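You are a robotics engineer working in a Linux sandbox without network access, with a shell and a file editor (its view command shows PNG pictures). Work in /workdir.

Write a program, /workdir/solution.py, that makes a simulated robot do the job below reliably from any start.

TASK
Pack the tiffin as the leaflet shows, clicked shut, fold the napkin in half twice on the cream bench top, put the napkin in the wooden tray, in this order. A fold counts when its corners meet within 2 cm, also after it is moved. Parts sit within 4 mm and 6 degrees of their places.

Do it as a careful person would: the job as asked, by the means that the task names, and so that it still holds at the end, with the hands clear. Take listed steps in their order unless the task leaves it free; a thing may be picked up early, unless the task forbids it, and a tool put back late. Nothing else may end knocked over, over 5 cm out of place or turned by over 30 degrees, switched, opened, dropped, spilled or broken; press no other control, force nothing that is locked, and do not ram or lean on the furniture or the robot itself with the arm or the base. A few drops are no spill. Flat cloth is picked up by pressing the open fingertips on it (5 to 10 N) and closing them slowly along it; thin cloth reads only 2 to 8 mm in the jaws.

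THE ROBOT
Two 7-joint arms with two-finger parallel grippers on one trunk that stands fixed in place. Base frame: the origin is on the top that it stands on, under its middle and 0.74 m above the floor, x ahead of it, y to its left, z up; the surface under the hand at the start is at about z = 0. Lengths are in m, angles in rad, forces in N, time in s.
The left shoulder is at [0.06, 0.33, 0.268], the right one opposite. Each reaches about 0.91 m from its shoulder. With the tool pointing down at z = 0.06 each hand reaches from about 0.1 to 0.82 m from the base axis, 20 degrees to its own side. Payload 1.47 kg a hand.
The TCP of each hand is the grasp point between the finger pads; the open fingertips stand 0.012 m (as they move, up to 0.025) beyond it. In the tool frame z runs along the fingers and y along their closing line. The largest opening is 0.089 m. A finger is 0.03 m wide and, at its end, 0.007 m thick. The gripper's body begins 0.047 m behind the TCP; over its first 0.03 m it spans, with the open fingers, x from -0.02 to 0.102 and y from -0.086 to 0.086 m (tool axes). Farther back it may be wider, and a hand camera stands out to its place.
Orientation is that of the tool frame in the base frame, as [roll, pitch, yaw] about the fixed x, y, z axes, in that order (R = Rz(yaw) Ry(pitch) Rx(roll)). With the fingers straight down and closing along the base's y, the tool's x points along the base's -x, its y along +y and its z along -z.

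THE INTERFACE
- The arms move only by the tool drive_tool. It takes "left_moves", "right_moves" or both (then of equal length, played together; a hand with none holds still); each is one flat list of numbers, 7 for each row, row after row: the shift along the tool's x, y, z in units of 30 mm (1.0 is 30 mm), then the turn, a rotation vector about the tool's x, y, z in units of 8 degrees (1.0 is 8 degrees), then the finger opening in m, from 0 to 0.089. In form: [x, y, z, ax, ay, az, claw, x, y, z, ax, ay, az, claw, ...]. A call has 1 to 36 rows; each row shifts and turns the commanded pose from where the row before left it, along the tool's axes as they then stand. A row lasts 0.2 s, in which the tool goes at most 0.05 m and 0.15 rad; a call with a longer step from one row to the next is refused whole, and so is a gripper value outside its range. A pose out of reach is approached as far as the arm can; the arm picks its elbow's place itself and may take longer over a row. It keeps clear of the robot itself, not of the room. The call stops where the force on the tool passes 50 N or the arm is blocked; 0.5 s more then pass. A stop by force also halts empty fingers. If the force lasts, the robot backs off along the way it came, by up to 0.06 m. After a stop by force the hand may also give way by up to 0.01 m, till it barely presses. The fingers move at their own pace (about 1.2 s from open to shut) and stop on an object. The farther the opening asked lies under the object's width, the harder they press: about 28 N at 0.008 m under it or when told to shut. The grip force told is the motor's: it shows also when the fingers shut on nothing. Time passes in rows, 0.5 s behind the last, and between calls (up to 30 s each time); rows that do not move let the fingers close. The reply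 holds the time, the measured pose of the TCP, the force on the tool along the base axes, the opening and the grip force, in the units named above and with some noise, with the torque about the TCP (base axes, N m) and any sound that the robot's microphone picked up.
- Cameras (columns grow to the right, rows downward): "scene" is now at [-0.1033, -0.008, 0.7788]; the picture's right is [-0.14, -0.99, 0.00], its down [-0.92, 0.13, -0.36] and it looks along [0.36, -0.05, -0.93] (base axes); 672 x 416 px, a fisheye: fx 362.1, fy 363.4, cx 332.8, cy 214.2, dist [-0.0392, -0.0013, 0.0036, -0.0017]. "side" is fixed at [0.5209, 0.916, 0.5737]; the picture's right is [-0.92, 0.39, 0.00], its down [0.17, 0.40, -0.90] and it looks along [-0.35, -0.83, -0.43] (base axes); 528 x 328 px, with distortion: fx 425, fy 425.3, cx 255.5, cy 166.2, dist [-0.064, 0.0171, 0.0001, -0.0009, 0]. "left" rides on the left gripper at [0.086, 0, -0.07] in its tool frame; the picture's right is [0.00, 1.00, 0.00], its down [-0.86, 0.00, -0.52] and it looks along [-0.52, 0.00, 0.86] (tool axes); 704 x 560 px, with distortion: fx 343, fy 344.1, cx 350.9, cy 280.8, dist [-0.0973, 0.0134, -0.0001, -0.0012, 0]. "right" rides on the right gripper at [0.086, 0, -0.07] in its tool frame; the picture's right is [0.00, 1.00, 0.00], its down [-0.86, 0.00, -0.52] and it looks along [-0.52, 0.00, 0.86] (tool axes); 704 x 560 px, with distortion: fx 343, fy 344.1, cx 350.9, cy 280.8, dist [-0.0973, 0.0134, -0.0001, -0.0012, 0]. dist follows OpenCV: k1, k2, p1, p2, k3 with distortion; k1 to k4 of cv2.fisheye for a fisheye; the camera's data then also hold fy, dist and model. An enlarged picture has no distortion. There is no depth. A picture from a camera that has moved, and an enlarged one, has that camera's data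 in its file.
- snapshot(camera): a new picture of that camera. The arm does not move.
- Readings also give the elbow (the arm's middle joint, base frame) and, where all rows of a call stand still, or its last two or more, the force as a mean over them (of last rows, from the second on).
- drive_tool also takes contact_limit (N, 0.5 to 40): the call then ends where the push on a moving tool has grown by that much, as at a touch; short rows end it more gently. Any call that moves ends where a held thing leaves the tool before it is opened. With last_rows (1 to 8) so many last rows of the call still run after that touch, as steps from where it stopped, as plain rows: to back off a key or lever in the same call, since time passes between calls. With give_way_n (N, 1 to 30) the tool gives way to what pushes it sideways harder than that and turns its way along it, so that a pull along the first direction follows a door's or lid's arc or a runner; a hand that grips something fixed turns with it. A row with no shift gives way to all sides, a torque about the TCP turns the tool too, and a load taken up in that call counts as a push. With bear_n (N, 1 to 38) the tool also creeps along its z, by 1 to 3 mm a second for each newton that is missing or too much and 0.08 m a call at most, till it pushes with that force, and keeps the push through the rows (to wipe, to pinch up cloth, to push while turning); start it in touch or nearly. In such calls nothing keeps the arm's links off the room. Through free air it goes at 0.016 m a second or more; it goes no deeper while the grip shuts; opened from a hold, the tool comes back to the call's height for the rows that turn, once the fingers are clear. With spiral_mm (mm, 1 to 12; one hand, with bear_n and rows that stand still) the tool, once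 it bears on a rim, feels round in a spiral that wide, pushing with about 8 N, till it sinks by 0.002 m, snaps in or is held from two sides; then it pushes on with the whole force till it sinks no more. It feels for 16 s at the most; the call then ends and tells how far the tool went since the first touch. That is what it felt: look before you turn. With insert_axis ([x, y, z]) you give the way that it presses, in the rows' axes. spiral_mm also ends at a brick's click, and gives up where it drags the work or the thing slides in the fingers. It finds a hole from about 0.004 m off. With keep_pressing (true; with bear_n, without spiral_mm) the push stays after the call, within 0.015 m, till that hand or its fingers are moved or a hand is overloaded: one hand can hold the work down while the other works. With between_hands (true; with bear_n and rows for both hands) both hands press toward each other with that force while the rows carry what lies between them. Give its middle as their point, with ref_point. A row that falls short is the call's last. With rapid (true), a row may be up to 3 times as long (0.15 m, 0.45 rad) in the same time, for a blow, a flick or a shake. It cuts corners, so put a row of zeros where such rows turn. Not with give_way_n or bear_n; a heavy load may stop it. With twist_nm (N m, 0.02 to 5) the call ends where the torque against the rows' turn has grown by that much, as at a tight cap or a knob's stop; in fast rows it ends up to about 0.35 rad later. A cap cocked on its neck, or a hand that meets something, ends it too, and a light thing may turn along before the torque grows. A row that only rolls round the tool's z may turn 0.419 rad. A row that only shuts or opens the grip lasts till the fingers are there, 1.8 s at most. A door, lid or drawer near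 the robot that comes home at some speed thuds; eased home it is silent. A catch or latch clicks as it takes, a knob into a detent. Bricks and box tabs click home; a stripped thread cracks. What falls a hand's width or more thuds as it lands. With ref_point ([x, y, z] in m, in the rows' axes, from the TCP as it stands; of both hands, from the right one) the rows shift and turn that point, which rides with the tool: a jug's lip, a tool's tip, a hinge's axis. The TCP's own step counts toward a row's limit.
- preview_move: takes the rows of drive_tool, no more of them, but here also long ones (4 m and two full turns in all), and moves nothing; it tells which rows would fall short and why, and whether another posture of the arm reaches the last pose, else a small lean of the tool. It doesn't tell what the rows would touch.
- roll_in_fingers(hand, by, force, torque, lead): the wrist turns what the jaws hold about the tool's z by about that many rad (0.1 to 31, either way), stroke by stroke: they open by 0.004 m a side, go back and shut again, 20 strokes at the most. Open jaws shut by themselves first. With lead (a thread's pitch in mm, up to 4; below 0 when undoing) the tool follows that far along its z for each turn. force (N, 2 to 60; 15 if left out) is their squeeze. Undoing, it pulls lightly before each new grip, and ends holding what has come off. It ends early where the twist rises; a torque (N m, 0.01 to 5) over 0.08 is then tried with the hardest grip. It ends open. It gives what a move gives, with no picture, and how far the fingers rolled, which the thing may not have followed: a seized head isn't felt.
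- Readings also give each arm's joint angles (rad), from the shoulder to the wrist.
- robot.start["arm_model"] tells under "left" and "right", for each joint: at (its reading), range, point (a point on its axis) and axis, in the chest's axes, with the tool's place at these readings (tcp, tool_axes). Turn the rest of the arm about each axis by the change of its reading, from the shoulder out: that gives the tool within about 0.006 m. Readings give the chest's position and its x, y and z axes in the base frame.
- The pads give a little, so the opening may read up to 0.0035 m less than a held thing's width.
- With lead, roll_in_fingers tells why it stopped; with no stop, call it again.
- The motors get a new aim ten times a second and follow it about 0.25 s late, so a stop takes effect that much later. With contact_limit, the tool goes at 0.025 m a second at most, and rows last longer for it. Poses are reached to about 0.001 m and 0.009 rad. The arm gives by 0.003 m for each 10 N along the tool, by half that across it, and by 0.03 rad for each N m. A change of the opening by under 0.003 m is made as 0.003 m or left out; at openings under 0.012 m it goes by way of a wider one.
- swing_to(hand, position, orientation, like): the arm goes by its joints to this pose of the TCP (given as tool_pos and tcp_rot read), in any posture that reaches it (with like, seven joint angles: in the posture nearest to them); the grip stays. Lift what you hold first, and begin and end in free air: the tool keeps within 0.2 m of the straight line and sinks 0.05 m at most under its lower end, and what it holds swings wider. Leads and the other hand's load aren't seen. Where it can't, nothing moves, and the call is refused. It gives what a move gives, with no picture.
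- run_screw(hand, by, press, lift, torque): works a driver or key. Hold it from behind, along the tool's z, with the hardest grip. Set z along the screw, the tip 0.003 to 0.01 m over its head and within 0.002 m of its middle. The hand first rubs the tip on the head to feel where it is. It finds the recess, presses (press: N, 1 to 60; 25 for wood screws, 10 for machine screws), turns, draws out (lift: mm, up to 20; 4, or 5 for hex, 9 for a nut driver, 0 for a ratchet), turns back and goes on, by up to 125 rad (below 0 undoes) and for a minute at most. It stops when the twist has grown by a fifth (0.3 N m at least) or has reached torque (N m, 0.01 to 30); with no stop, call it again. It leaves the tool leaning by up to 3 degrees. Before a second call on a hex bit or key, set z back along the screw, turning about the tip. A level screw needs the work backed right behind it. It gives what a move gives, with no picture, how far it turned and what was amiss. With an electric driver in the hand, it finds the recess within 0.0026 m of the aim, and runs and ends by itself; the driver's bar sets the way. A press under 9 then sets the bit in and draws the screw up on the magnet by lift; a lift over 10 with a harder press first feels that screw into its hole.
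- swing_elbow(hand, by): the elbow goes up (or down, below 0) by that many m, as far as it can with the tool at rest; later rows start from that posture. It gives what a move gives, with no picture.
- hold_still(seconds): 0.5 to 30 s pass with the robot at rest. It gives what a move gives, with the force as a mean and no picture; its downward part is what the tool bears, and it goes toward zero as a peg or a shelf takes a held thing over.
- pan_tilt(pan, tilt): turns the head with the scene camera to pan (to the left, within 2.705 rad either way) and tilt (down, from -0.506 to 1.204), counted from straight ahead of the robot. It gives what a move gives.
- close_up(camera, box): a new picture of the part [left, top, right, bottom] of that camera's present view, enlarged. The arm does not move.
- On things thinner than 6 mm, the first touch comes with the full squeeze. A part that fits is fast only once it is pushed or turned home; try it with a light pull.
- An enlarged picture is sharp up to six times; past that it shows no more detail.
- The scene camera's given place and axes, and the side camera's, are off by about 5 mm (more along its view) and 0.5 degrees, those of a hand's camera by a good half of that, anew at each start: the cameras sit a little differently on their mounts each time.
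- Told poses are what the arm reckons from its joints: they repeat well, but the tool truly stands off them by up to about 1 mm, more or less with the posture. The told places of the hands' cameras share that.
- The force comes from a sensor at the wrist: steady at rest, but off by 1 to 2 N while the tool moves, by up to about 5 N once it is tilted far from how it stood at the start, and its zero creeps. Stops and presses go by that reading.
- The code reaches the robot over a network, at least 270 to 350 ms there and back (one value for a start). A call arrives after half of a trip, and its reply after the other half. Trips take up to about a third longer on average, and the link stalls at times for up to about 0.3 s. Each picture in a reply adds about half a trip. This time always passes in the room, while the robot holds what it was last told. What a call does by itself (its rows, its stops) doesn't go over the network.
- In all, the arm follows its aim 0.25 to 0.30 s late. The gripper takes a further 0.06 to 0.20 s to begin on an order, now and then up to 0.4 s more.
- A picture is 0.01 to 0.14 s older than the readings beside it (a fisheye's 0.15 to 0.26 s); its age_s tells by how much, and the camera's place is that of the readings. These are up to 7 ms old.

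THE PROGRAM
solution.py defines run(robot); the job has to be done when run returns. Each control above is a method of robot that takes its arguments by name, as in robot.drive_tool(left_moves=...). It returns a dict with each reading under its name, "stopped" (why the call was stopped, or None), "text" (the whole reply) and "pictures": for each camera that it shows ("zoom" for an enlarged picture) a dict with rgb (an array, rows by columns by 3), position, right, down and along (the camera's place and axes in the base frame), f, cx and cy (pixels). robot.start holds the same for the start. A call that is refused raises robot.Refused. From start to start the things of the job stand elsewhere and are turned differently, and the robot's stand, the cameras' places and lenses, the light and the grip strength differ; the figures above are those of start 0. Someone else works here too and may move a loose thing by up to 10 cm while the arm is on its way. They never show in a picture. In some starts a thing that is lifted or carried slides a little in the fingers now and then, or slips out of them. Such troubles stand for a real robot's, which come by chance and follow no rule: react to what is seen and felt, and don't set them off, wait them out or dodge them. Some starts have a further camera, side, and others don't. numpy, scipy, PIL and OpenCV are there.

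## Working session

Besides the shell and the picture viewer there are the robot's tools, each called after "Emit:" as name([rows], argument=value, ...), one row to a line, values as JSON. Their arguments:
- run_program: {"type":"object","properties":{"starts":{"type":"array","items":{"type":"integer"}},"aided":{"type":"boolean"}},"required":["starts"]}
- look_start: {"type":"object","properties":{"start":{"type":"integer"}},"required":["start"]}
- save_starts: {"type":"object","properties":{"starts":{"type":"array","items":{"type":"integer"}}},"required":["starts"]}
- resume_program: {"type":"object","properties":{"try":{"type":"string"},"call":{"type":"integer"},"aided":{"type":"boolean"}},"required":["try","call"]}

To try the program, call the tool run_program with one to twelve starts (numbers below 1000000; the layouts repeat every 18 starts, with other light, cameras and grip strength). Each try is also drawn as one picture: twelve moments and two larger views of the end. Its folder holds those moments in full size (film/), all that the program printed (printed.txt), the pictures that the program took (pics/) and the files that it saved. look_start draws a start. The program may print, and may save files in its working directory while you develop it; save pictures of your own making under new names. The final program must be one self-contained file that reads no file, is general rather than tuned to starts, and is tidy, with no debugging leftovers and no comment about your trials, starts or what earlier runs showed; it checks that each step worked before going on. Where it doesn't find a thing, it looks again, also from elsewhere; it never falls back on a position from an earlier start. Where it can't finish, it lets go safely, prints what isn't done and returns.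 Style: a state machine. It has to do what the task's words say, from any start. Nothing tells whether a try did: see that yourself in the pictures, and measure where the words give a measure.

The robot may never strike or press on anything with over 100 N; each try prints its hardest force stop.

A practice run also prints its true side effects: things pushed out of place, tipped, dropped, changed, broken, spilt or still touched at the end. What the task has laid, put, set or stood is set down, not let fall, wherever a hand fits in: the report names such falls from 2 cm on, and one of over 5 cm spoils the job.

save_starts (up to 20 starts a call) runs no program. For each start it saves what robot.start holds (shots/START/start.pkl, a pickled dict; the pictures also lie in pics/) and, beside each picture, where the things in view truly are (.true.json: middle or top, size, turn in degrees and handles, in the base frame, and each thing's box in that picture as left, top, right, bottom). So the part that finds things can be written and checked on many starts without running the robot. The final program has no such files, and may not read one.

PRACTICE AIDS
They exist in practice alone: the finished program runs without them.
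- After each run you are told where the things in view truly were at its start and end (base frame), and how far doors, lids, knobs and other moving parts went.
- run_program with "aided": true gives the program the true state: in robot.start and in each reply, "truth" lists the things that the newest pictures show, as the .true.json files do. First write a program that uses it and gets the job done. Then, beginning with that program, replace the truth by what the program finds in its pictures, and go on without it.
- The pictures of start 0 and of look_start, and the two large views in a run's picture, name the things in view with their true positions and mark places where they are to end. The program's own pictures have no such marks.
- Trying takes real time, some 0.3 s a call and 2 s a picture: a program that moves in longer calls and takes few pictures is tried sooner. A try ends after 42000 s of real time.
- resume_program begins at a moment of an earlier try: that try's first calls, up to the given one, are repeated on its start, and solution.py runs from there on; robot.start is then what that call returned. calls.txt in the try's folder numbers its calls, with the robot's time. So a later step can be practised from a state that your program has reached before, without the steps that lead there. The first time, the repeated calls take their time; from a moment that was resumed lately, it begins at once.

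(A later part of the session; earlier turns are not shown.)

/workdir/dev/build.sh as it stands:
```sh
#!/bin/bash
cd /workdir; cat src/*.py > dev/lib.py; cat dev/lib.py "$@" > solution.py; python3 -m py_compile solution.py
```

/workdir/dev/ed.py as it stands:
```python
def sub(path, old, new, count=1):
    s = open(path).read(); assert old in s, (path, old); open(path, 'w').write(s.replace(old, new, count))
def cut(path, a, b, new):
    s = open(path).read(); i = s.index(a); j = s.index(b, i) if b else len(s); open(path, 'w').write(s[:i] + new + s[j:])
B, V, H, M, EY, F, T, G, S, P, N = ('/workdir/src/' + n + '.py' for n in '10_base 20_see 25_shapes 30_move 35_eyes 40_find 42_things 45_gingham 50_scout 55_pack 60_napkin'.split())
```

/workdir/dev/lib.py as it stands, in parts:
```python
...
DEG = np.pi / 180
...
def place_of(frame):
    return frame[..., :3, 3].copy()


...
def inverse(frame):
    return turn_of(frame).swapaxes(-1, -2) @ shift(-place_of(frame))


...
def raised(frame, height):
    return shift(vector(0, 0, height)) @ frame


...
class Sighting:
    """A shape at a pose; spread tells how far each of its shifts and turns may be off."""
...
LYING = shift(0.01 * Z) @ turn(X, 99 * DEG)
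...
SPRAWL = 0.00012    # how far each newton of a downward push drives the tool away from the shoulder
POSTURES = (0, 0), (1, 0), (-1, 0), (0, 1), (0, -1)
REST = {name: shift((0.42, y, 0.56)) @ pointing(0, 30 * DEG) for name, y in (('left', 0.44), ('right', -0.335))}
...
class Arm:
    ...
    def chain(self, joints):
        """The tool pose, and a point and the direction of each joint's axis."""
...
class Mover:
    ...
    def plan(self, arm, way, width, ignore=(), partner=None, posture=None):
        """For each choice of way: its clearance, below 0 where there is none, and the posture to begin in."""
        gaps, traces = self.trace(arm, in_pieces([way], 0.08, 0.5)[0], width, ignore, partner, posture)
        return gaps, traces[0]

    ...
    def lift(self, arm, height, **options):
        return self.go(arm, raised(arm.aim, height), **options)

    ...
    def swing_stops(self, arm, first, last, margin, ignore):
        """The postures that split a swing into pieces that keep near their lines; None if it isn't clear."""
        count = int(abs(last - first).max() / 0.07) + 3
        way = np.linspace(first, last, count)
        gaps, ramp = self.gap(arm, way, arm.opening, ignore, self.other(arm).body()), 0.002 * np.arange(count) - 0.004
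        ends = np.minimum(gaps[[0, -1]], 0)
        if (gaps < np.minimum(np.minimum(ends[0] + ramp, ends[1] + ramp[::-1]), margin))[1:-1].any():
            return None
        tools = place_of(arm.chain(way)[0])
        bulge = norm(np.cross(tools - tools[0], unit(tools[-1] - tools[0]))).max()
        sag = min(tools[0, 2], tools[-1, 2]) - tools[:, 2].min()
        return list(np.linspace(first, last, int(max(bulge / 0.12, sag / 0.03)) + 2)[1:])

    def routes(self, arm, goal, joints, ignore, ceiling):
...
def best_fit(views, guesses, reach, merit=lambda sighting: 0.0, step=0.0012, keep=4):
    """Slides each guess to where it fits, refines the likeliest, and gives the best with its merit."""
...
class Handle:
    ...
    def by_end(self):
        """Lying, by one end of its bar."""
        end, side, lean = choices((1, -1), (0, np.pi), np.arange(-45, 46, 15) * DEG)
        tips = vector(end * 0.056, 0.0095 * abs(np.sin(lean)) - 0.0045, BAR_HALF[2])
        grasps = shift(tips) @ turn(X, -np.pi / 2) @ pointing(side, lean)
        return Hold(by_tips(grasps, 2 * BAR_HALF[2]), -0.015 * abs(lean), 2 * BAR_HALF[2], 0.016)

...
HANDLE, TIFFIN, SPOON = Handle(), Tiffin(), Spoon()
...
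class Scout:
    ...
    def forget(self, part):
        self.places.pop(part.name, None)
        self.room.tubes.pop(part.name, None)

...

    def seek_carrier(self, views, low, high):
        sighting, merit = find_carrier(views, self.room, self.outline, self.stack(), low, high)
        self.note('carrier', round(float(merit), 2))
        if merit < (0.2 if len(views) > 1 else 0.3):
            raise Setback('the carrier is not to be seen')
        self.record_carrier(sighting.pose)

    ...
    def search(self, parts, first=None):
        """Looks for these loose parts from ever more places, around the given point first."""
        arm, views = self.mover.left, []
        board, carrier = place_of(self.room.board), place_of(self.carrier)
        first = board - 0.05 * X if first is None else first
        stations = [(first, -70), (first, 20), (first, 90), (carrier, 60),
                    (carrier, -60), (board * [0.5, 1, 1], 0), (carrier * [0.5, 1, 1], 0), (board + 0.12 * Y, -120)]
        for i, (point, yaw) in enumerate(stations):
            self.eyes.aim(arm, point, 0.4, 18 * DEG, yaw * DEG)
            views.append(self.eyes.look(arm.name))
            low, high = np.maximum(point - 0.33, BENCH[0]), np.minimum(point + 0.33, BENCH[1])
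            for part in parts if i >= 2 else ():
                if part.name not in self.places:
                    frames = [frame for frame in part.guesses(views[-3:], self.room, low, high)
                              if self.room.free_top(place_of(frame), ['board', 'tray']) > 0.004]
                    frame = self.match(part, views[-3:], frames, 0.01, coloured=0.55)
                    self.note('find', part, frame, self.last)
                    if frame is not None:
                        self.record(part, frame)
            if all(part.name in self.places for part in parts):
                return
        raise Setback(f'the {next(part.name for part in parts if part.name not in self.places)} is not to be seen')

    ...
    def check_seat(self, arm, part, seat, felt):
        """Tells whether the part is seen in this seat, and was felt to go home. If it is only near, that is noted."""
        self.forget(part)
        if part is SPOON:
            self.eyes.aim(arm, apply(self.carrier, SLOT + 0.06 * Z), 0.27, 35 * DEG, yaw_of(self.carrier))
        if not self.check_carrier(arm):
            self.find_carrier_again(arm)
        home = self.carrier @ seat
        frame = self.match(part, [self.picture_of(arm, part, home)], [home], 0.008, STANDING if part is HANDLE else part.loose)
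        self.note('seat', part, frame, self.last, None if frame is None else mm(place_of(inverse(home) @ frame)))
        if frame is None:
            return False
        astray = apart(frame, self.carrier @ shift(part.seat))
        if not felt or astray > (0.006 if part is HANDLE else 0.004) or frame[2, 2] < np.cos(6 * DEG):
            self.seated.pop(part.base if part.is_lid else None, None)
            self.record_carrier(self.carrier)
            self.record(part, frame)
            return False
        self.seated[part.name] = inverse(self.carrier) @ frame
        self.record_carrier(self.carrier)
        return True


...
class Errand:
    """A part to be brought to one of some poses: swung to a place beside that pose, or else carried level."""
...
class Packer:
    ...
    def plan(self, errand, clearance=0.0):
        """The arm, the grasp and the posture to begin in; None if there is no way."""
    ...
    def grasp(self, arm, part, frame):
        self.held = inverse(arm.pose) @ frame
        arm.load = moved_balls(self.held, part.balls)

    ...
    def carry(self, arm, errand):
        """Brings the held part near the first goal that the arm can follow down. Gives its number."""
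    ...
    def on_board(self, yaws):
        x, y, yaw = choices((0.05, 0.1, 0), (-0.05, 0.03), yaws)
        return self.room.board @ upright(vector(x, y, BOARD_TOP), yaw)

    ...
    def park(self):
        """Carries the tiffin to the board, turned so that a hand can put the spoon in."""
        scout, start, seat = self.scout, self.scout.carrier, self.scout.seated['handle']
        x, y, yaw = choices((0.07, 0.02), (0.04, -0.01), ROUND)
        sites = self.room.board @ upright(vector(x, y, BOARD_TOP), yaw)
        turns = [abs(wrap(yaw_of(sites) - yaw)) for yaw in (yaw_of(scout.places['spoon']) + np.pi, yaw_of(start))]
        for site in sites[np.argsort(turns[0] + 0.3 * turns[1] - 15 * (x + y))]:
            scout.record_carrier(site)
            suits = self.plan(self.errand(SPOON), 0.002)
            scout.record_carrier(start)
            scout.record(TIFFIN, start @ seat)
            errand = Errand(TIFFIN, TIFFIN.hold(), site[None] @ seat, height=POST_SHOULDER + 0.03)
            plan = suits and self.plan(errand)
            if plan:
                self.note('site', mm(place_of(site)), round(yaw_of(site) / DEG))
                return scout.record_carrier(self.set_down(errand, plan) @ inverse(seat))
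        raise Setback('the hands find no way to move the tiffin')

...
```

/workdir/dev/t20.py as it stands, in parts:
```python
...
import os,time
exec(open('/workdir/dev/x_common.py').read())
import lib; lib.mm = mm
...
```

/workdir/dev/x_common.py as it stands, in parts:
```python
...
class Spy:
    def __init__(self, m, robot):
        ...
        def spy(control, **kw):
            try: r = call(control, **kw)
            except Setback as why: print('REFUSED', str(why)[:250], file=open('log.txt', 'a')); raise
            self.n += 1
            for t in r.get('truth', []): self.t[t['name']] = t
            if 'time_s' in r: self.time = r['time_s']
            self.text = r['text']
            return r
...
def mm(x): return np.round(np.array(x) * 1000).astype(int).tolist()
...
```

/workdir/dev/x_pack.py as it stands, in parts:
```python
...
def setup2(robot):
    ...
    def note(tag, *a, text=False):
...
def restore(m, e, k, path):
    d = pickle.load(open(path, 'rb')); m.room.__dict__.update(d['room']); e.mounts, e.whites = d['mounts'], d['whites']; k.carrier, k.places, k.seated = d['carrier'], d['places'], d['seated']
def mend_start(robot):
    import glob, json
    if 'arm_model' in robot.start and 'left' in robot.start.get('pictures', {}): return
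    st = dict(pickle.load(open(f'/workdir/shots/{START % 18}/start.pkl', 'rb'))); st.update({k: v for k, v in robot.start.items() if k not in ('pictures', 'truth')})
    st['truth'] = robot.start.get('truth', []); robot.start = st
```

```bash
cd /workdir; PYTHONPATH=dev python3 - <<'E'
from ed import *
sub(S,"self.seated[part.name] = inverse(self.carrier) @ frame","self.seated[part.name] = seat if part is HANDLE else inverse(self.carrier) @ frame")
sub(P,"suits = self.plan(self.errand(SPOON), 0.002)","suits = self.plan(self.errand(SPOON), 0.001)")
sub(S,"""            low, high = np.maximum(point - 0.33""","""            if i == 2:
                self.refit('board', board_shape, views)
            low, high = np.maximum(point - 0.33""")
sub(S,"""    def seek_carrier(self""","""    def refit(self, name, shape, views):
        \"\"\"Sets the place of the board, the tray or the leaflet right. Tells whether the pictures show it.\"\"\"
        sighting, merit = best_fit(views, [Sighting(shape, getattr(self.room, name))], 0.018, step=0.002)
        self.note('refit', name, mm(place_of(sighting.pose - getattr(self.room, name))), round(float(merit), 2))
        if merit > 0.4:
            setattr(self.room, name, sighting.pose)
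        return merit > 0.4

    def seek_carrier(self""")
sub('/workdir/dev/x_common.py',"print('REFUSED', str(why)[:250],","print('REFUSED', str(why)[:250], *([mm(kw['position']), np.round(kw['like'], 2), 'from', mm(place_of(m.arms[kw['hand'] == 'right'].pose)), np.round(m.arms[kw['hand'] == 'right'].joints, 2)] if 'like' in kw else []),")
E
sed -n 284,305p runs/090_start17/calls.txt; cat > /tmp/e_sw.py <<'E'

def run(robot):
    mend_start(robot); m, s, e, k, p, note = setup2(robot); restore(m, e, k, '/workdir/runs/085_start17/state_cover.pkl')
    arm = m.left; start = k.places['handle']; k.forget(HANDLE); p.grasp(arm, HANDLE, raised(start, 0.05)); arm.opening = 0.0026
    errand = Errand(HANDLE, HANDLE.by_end(), (p.on_board(np.array([90]) * DEG) @ LYING)[:1], 0.04 * Y)
    sw = m.swing
    def swing(arm, goal, joints):
        ok = sw(arm, goal, joints); note('swing', ok, mm(place_of(goal)), np.round(joints, 2), np.round(arm.joints, 2)); return ok
    m.swing = swing
    try: p.carry(arm, errand)
    except Setback as why: note(why)
E
dev/build.sh dev/x_common.py dev/x_pack.py /tmp/e_sw.py
```

```text
284 517.6 s close_up
285 518.2 s snapshot
286 518.8 s snapshot
287 522.6 s swing_to
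288 525.0 s swing_to
289 527.2 s swing_to
290 528.5 s drive_tool
291 528.8 s close_up
292 530.3 s drive_tool
293 530.6 s close_up
294 532.0 s drive_tool
295 535.3 s drive_tool
296 537.2 s drive_tool
297 539.4 s drive_tool
298 541.0 s drive_tool
299 542.9 s swing_to
300 544.9 s drive_tool
301 546.6 s drive_tool
302 549.3 s drive_tool
303 551.2 s drive_tool
304 554.0 s swing_to
305 556.9 s swing_to
```

Emit:
resume_program(try="090_start17", call=297, aided=true)

```text
start 17: the program ran to its end; ended at 548 s after 10 calls; force stops 0; side effects: tiffin bar is still touched; picture: runs/092_start17/film.png
truly, at the start (base frame, m): tiffin carrier middle [0.309, 0.25, 0.077], turned -102.0 degrees; yellow tin middle [0.417, 0.585, 0.029], turned -90.0 degrees; green tin middle [0.417, 0.465, 0.029], turned -90.0 degrees; red tin middle [0.307, 0.613, 0.029], turned 103.0 degrees; pickle pot middle [0.21, 0.622, 0.022], turned -90.0 degrees; steel cover middle [0.307, 0.505, 0.022], turned -91.0 degrees; tiffin spoon middle [0.159, 0.62, 0.066], turned -90.0 degrees; salt pot middle [0.206, 0.509, 0.027], turned -4.0 degrees; pickle lid middle [0.295, 0.403, 0.016], turned 152.0 degrees; carrying handle middle [0.098, 0.454, 0.012], turned -44.0 degrees; salt lid middle [0.21, 0.427, 0.016], turned 90.0 degrees; napkin middle [0.306, 0.07, 0.015], its own corners [[0.288, 0.019, 0.001], [0.206, 0.072, 0.03], [0.262, 0.203, 0.031], [0.458, 0.036, 0.003]], 39% lying open; cream bench top top [0.282, 0.175, 0.0], turned 90.0 degrees; napkin tray top [0.264, -0.183, 0.005], turned -85.0 degrees; leaflet middle [0.555, 0.062, 0.133], turned -91.0 degrees; wooden tray middle [0.264, -0.183, 0.011], turned -85.0 degrees
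truly, at the end (base frame, m): tiffin carrier middle [0.309, 0.25, 0.077], turned -102.0 degrees; yellow tin middle [0.334, 0.256, 0.025], turned -88.0 degrees; green tin middle [0.334, 0.256, 0.061], turned -88.0 degrees; red tin middle [0.334, 0.256, 0.097], turned 106.0 degrees; steel cover middle [0.333, 0.255, 0.126], turned -88.0 degrees; tiffin spoon middle [0.159, 0.62, 0.066], turned -90.0 degrees; salt pot middle [0.257, 0.272, 0.022], turned -46.0 degrees; carrying handle middle [0.336, 0.65, 0.266], turned -5.0 degrees; salt lid middle [0.257, 0.272, 0.037], turned 48.0 degrees; napkin middle [0.306, 0.07, 0.015], its own corners [[0.288, 0.019, 0.001], [0.206, 0.072, 0.03], [0.262, 0.203, 0.031], [0.458, 0.036, 0.003]], 39% lying open; cream bench top top [0.282, 0.175, 0.0], turned 90.0 degrees; napkin tray top [0.264, -0.183, 0.005], turned -85.0 degrees; yellow chopping board middle [0.302, 0.525, 0.023], turned -90.0 degrees; yellow t-shirt middle [0.58, 0.63, 0.032], its own corners (two of the hem, then the upper outer ends) [[0.501, 0.625, 0.001], [0.573, 0.633, 0.001], [0.629, 0.531, 0.001], [0.525, 0.706, 0.001]], the middle of its top edge [0.664, 0.607, 0.005], 21% lying open; red tape gun middle [0.191, 0.989, 0.029], turned 10.0 degrees
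```

```bash
cd /workdir; cut -c1-260 runs/092_start17/log.txt
```

```text
0 carry False False
543 swing True [269, 659, 180] [-1.37 -0.19 -0.08  2.59 -1.99 -0.48  0.6 ] [-1.35 -0.18 -0.1   2.59 -2.   -0.48  0.6 ]
REFUSED swing_to was refused: it found no way there; nothing moved [408, 617, 160] [-0.75 -0.17 -0.02  2.63 -1.19  0.15  1.17] from [269, 659, 179] [-1.35 -0.18 -0.1   2.59 -2.   -0.48  0.6 ]
543 swing False [408, 617, 160] [-0.75 -0.17 -0.02  2.63 -1.19  0.15  1.17] [-1.35 -0.18 -0.1   2.59 -2.   -0.48  0.6 ]
REFUSED swing_to was refused: it found no way there; nothing moved [405, 637, 193] [-0.73 -0.23 -0.04  2.61 -1.16  0.23  1.14] from [269, 659, 179] [-1.35 -0.18 -0.1   2.59 -2.   -0.48  0.6 ]
543 swing False [405, 637, 193] [-0.73 -0.23 -0.04  2.61 -1.16  0.23  1.14] [-1.35 -0.18 -0.1   2.59 -2.   -0.48  0.6 ]
REFUSED swing_to was refused: it found no way there; nothing moved [442, 637, 250] [-0.75 -0.27  0.01  2.53 -1.31  0.18  1.34] from [268, 659, 230] [-1.43 -0.26  0.03  2.44 -2.29 -0.59  1.  ]
545 swing False [442, 637, 250] [-0.75 -0.27  0.01  2.53 -1.31  0.18  1.34] [-1.43 -0.26  0.03  2.44 -2.29 -0.59  1.  ]
REFUSED swing_to was refused: it found no way there; nothing moved [430, 713, 424] [-1.03 -0.36  0.09  2.27 -1.7   0.02  1.31] from [269, 659, 280] [-1.49 -0.3   0.11  2.3  -2.43 -0.72  1.21]
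547 swing False [430, 713, 424] [-1.03 -0.36  0.09  2.27 -1.7   0.02  1.31] [-1.49 -0.3   0.11  2.3  -2.43 -0.72  1.21]
REFUSED swing_to was refused: it found no way there; nothing moved [457, 672, 388] [-0.81 -0.37  0.09  2.36 -1.34  0.28  1.39] from [269, 659, 280] [-1.49 -0.3   0.11  2.3  -2.43 -0.72  1.21]
547 swing False [457, 672, 388] [-0.81 -0.37  0.09  2.36 -1.34  0.28  1.39] [-1.49 -0.3   0.11  2.3  -2.43 -0.72  1.21]
REFUSED swing_to was refused: it found no way there; nothing moved [462, 637, 598] [-0.65 -0.5  -0.12  2.15 -1.33  0.01  1.32] from [269, 659, 280] [-1.49 -0.3   0.11  2.3  -2.43 -0.72  1.21]
547 swing False [462, 637, 598] [-0.65 -0.5  -0.12  2.15 -1.33  0.01  1.32] [-1.49 -0.3   0.11  2.3  -2.43 -0.72  1.21]
547 there is no clear way for the arm
```

```bash
cd /workdir; PYTHONPATH=dev python3 - <<'E'
from ed import *
sub(M,"""        return list(np.linspace(first, last, int(max(bulge / 0.12, sag / 0.03)) + 2)[1:])
""","""        wanted = np.linspace(0, count - 1, int(max(bulge / 0.12, sag / 0.03)) + 2)[1:]
        bent = np.append(np.flatnonzero(abs(way[:, 5]) > STRAIGHT_WRIST), count - 1)
        return list(way[np.unique(np.maximum(bent[abs(bent - wanted[:, None]).argmin(1)], 1))])
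""")
sub(M,"POSTURES = ","STRAIGHT_WRIST = 0.45    # a swing cannot end with the wrist bent less than this\nPOSTURES = ")
E
dev/build.sh dev/x_common.py dev/x_pack.py /tmp/e_sw.py
```

```text
(no output)
```

Emit:
resume_program(try="090_start17", call=297)

```text
start 17: the program ran to its end; ended at 548 s after 10 calls; force stops 0; side effects: tiffin bar is still touched; picture: runs/093_start17/film.png
truly, at the start (base frame, m): tiffin carrier middle [0.309, 0.25, 0.077], turned -102.0 degrees; yellow tin middle [0.417, 0.585, 0.029], turned -90.0 degrees; green tin middle [0.417, 0.465, 0.029], turned -90.0 degrees; red tin middle [0.307, 0.613, 0.029], turned 103.0 degrees; pickle pot middle [0.21, 0.622, 0.022], turned -90.0 degrees; steel cover middle [0.307, 0.505, 0.022], turned -91.0 degrees; tiffin spoon middle [0.159, 0.62, 0.066], turned -90.0 degrees; salt pot middle [0.206, 0.509, 0.027], turned -4.0 degrees; pickle lid middle [0.295, 0.403, 0.016], turned 152.0 degrees; carrying handle middle [0.098, 0.454, 0.012], turned -44.0 degrees; salt lid middle [0.21, 0.427, 0.016], turned 90.0 degrees; napkin middle [0.306, 0.07, 0.015], its own corners [[0.288, 0.019, 0.001], [0.206, 0.072, 0.03], [0.262, 0.203, 0.031], [0.458, 0.036, 0.003]], 39% lying open; cream bench top top [0.282, 0.175, 0.0], turned 90.0 degrees; napkin tray top [0.264, -0.183, 0.005], turned -85.0 degrees; leaflet middle [0.555, 0.062, 0.133], turned -91.0 degrees; wooden tray middle [0.264, -0.183, 0.011], turned -85.0 degrees
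truly, at the end (base frame, m): tiffin carrier middle [0.309, 0.25, 0.077], turned -102.0 degrees; yellow tin middle [0.334, 0.256, 0.025], turned -88.0 degrees; green tin middle [0.334, 0.256, 0.061], turned -88.0 degrees; red tin middle [0.334, 0.256, 0.097], turned 106.0 degrees; steel cover middle [0.333, 0.255, 0.126], turned -88.0 degrees; tiffin spoon middle [0.159, 0.62, 0.066], turned -90.0 degrees; salt pot middle [0.257, 0.272, 0.022], turned -46.0 degrees; carrying handle middle [0.336, 0.65, 0.266], turned -5.0 degrees; salt lid middle [0.257, 0.272, 0.037], turned 48.0 degrees; napkin middle [0.306, 0.07, 0.015], its own corners [[0.288, 0.019, 0.001], [0.206, 0.072, 0.03], [0.262, 0.203, 0.031], [0.458, 0.036, 0.003]], 39% lying open; cream bench top top [0.282, 0.175, 0.0], turned 90.0 degrees; napkin tray top [0.264, -0.183, 0.005], turned -85.0 degrees; yellow chopping board middle [0.302, 0.525, 0.023], turned -90.0 degrees; yellow t-shirt middle [0.58, 0.63, 0.032], its own corners (two of the hem, then the upper outer ends) [[0.501, 0.625, 0.001], [0.573, 0.633, 0.001], [0.629, 0.531, 0.001], [0.525, 0.706, 0.001]], the middle of its top edge [0.664, 0.607, 0.005], 21% lying open; red tape gun middle [0.191, 0.989, 0.029], turned 10.0 degrees
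```

```bash
cd /workdir; cut -c1-260 runs/093_start17/log.txt
```

```text
0 carry False False
543 swing True [269, 659, 180] [-1.37 -0.19 -0.08  2.59 -1.99 -0.48  0.6 ] [-1.34 -0.18 -0.1   2.59 -2.   -0.48  0.6 ]
REFUSED swing_to was refused: it found no way there; nothing moved [416, 527, 121] [-0.44 -0.16  0.    2.65 -0.79  0.46  1.46] from [269, 659, 179] [-1.34 -0.18 -0.1   2.59 -2.   -0.48  0.6 ]
543 swing False [416, 527, 121] [-0.44 -0.16  0.    2.65 -0.79  0.46  1.46] [-1.34 -0.18 -0.1   2.59 -2.   -0.48  0.6 ]
REFUSED swing_to was refused: it found no way there; nothing moved [416, 574, 174] [-0.5  -0.25 -0.01  2.61 -0.86  0.49  1.33] from [269, 659, 179] [-1.34 -0.18 -0.1   2.59 -2.   -0.48  0.6 ]
543 swing False [416, 574, 174] [-0.5  -0.25 -0.01  2.61 -0.86  0.49  1.33] [-1.34 -0.18 -0.1   2.59 -2.   -0.48  0.6 ]
REFUSED swing_to was refused: it found no way there; nothing moved [444, 570, 208] [-0.49 -0.28  0.02  2.57 -0.92  0.49  1.47] from [268, 659, 230] [-1.43 -0.26  0.02  2.44 -2.29 -0.59  1.  ]
545 swing False [444, 570, 208] [-0.49 -0.28  0.02  2.57 -0.92  0.49  1.47] [-1.43 -0.26  0.02  2.44 -2.29 -0.59  1.  ]
REFUSED swing_to was refused: it found no way there; nothing moved [448, 687, 448] [-0.74 -0.39  0.08  2.25 -1.24  0.5   1.37] from [268, 659, 280] [-1.49 -0.3   0.11  2.3  -2.43 -0.72  1.21]
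547 swing False [448, 687, 448] [-0.74 -0.39  0.08  2.25 -1.24  0.5   1.37] [-1.49 -0.3   0.11  2.3  -2.43 -0.72  1.21]
REFUSED swing_to was refused: it found no way there; nothing moved [458, 645, 370] [-0.66 -0.39  0.08  2.37 -1.11  0.5   1.42] from [268, 659, 280] [-1.49 -0.3   0.11  2.3  -2.43 -0.72  1.21]
547 swing False [458, 645, 370] [-0.66 -0.39  0.08  2.37 -1.11  0.5   1.42] [-1.49 -0.3   0.11  2.3  -2.43 -0.72  1.21]
REFUSED swing_to was refused: it found no way there; nothing moved [462, 638, 598] [-0.64 -0.5  -0.12  2.15 -1.33  0.01  1.32] from [268, 659, 280] [-1.49 -0.3   0.11  2.3  -2.43 -0.72  1.21]
547 swing False [462, 638, 598] [-0.64 -0.5  -0.12  2.15 -1.33  0.01  1.32] [-1.49 -0.3   0.11  2.3  -2.43 -0.72  1.21]
547 there is no clear way for the arm
```

```bash
cd /workdir; cat > /tmp/e_sw.py <<'E'

def run(robot):
    mend_start(robot); m, s, e, k, p, note = setup2(robot); restore(m, e, k, '/workdir/runs/085_start17/state_cover.pkl')
    arm = m.left; start = k.places['handle']; k.forget(HANDLE); p.grasp(arm, HANDLE, raised(start, 0.05)); arm.opening = 0.0026
    m.lift(arm, 0.15)
    first = arm.joints.copy(); last = np.array([-0.1, -0.3, 0, 2.4, -0.1, 1.1, 1.8])
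    for share in np.linspace(0, 1, 21)[1:]:
        q = first + share * (last - first); g = arm.chain(q)[0]
        ok = m.swing(arm, g, q); note('swing', ok, mm(place_of(g)), 'tilt', round(np.arccos(-g[2, 2]) / DEG), np.round(q, 2), np.round(arm.joints - q, 2) if ok else '')
E
dev/build.sh dev/x_common.py dev/x_pack.py /tmp/e_sw.py
```

```text
(no output)
```

Emit:
resume_program(try="090_start17", call=297)

```text
start 17: the program ran to its end; ended at 566 s after 21 calls; force stops 0; side effects: tiffin bar is still touched; picture: runs/094_start17/film.png
truly, at the start (base frame, m): tiffin carrier middle [0.309, 0.25, 0.077], turned -102.0 degrees; yellow tin middle [0.417, 0.585, 0.029], turned -90.0 degrees; green tin middle [0.417, 0.465, 0.029], turned -90.0 degrees; red tin middle [0.307, 0.613, 0.029], turned 103.0 degrees; pickle pot middle [0.21, 0.622, 0.022], turned -90.0 degrees; steel cover middle [0.307, 0.505, 0.022], turned -91.0 degrees; tiffin spoon middle [0.159, 0.62, 0.066], turned -90.0 degrees; salt pot middle [0.206, 0.509, 0.027], turned -4.0 degrees; pickle lid middle [0.295, 0.403, 0.016], turned 152.0 degrees; carrying handle middle [0.098, 0.454, 0.012], turned -44.0 degrees; salt lid middle [0.21, 0.427, 0.016], turned 90.0 degrees; napkin middle [0.306, 0.07, 0.015], its own corners [[0.288, 0.019, 0.001], [0.206, 0.072, 0.03], [0.262, 0.203, 0.031], [0.458, 0.036, 0.003]], 39% lying open; cream bench top top [0.282, 0.175, 0.0], turned 90.0 degrees; napkin tray top [0.264, -0.183, 0.005], turned -85.0 degrees; leaflet middle [0.555, 0.062, 0.133], turned -91.0 degrees; wooden tray middle [0.264, -0.183, 0.011], turned -85.0 degrees
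truly, at the end (base frame, m): tiffin carrier middle [0.309, 0.25, 0.077], turned -102.0 degrees; yellow tin middle [0.334, 0.256, 0.025], turned -88.0 degrees; green tin middle [0.334, 0.256, 0.061], turned -88.0 degrees; red tin middle [0.334, 0.256, 0.097], turned 106.0 degrees; steel cover middle [0.333, 0.255, 0.126], turned -88.0 degrees; tiffin spoon middle [0.159, 0.62, 0.066], turned -90.0 degrees; salt pot middle [0.257, 0.272, 0.022], turned -46.0 degrees; carrying handle middle [0.414, 0.444, 0.173], turned 107.0 degrees; salt lid middle [0.257, 0.272, 0.037], turned 48.0 degrees; napkin middle [0.306, 0.07, 0.015], its own corners [[0.288, 0.019, 0.001], [0.206, 0.072, 0.03], [0.262, 0.203, 0.031], [0.458, 0.036, 0.003]], 39% lying open; cream bench top top [0.282, 0.175, 0.0], turned 90.0 degrees; napkin tray top [0.264, -0.183, 0.005], turned -85.0 degrees; yellow chopping board middle [0.302, 0.525, 0.023], turned -90.0 degrees; yellow t-shirt middle [0.58, 0.63, 0.032], its own corners (two of the hem, then the upper outer ends) [[0.501, 0.625, 0.001], [0.573, 0.633, 0.001], [0.629, 0.531, 0.001], [0.525, 0.706, 0.001]], the middle of its top edge [0.664, 0.607, 0.005], 21% lying open; leaflet middle [0.555, 0.062, 0.133], turned -91.0 degrees
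```

```bash
cd /workdir; grep -v REFUSED runs/094_start17/log.txt | cut -c1-200
```

```text
543 swing True [86, 548, 229] tilt 27 [-1.97 -0.29 -0.05  2.47 -2.67 -1.16  0.18] [-0.05 -0.    0.04  0.    0.01 -0.   -0.02]
544 swing True [120, 590, 231] tilt 30 [-1.87 -0.29 -0.05  2.47 -2.53 -1.04  0.26] [-0.02 -0.    0.02 -0.    0.   -0.   -0.  ]
545 swing True [156, 627, 239] tilt 35 [-1.77 -0.29 -0.04  2.46 -2.4  -0.92  0.35] [-0.07 -0.    0.05  0.01  0.02 -0.01 -0.02]
546 swing True [192, 660, 250] tilt 40 [-1.67 -0.29 -0.04  2.46 -2.26 -0.8   0.43] [-0.05  0.    0.04  0.    0.01 -0.01 -0.01]
548 swing True [228, 687, 265] tilt 45 [-1.57 -0.29 -0.04  2.45 -2.13 -0.68  0.52] [ 0.03 -0.   -0.02 -0.01 -0.02  0.01  0.02]
549 swing True [262, 708, 280] tilt 50 [-1.48 -0.29 -0.04  2.45 -1.99 -0.56  0.6 ] [-0.01  0.    0.01  0.    0.01 -0.   -0.01]
550 swing True [293, 723, 295] tilt 54 [-1.38 -0.29 -0.03  2.45 -1.86 -0.44  0.69] [-0.05 -0.    0.04  0.01  0.04 -0.01 -0.04]
551 swing True [322, 733, 309] tilt 56 [-1.28 -0.29 -0.03  2.44 -1.72 -0.32  0.77] [ 0.02 -0.   -0.02  0.01  0.01  0.01 -0.02]
552 swing True [348, 738, 319] tilt 58 [-1.18 -0.3  -0.03  2.44 -1.59 -0.21  0.86] [-0.03 -0.    0.02  0.01  0.05 -0.01 -0.05]
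554 swing True [371, 737, 325] tilt 58 [-1.08 -0.3  -0.03  2.44 -1.45 -0.09  0.95] [-0.01  0.    0.01 -0.01 -0.04 -0.    0.04]
555 swing True [391, 730, 326] tilt 57 [-0.98 -0.3  -0.02  2.43 -1.32  0.03  1.03] [-0.04 -0.    0.04  0.   -0.   -0.01  0.01]
556 swing True [408, 717, 323] tilt 55 [-0.89 -0.3  -0.02  2.43 -1.18  0.15  1.12] [ 0.01 -0.   -0.01 -0.   -0.    0.   -0.  ]
557 swing True [423, 698, 315] tilt 51 [-0.79 -0.3  -0.02  2.43 -1.05  0.27  1.2 ] [-0.04 -0.    0.03  0.    0.01 -0.01 -0.  ]
558 swing True [435, 673, 302] tilt 47 [-0.69 -0.3  -0.02  2.42 -0.91  0.39  1.29] [-0.01  0.    0.01  0.    0.   -0.   -0.  ]
560 swing True [444, 640, 286] tilt 41 [-0.59 -0.3  -0.01  2.42 -0.78  0.51  1.37] [-0.   -0.    0.    0.    0.01 -0.   -0.01]
561 swing True [449, 601, 268] tilt 35 [-0.49 -0.3  -0.01  2.41 -0.64  0.63  1.46] [-0.04  0.    0.04  0.    0.02 -0.01 -0.02]
562 swing True [450, 555, 250] tilt 27 [-0.39 -0.3  -0.01  2.41 -0.51  0.74  1.54] [-0.01  0.    0.01  0.    0.01 -0.   -0.01]
564 swing True [446, 502, 232] tilt 20 [-0.3  -0.3  -0.01  2.41 -0.37  0.86  1.63] [-0.01 -0.    0.01  0.    0.01 -0.   -0.  ]
565 swing True [435, 445, 218] tilt 12 [-0.2  -0.3  -0.    2.4  -0.24  0.98  1.71] [-0.05 -0.    0.05  0.01  0.01 -0.01 -0.01]
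566 swing True [417, 384, 207] tilt 6 [-0.1 -0.3  0.   2.4 -0.1  1.1  1.8] [-0.02 -0.    0.02  0.    0.   -0.    0.  ]
```

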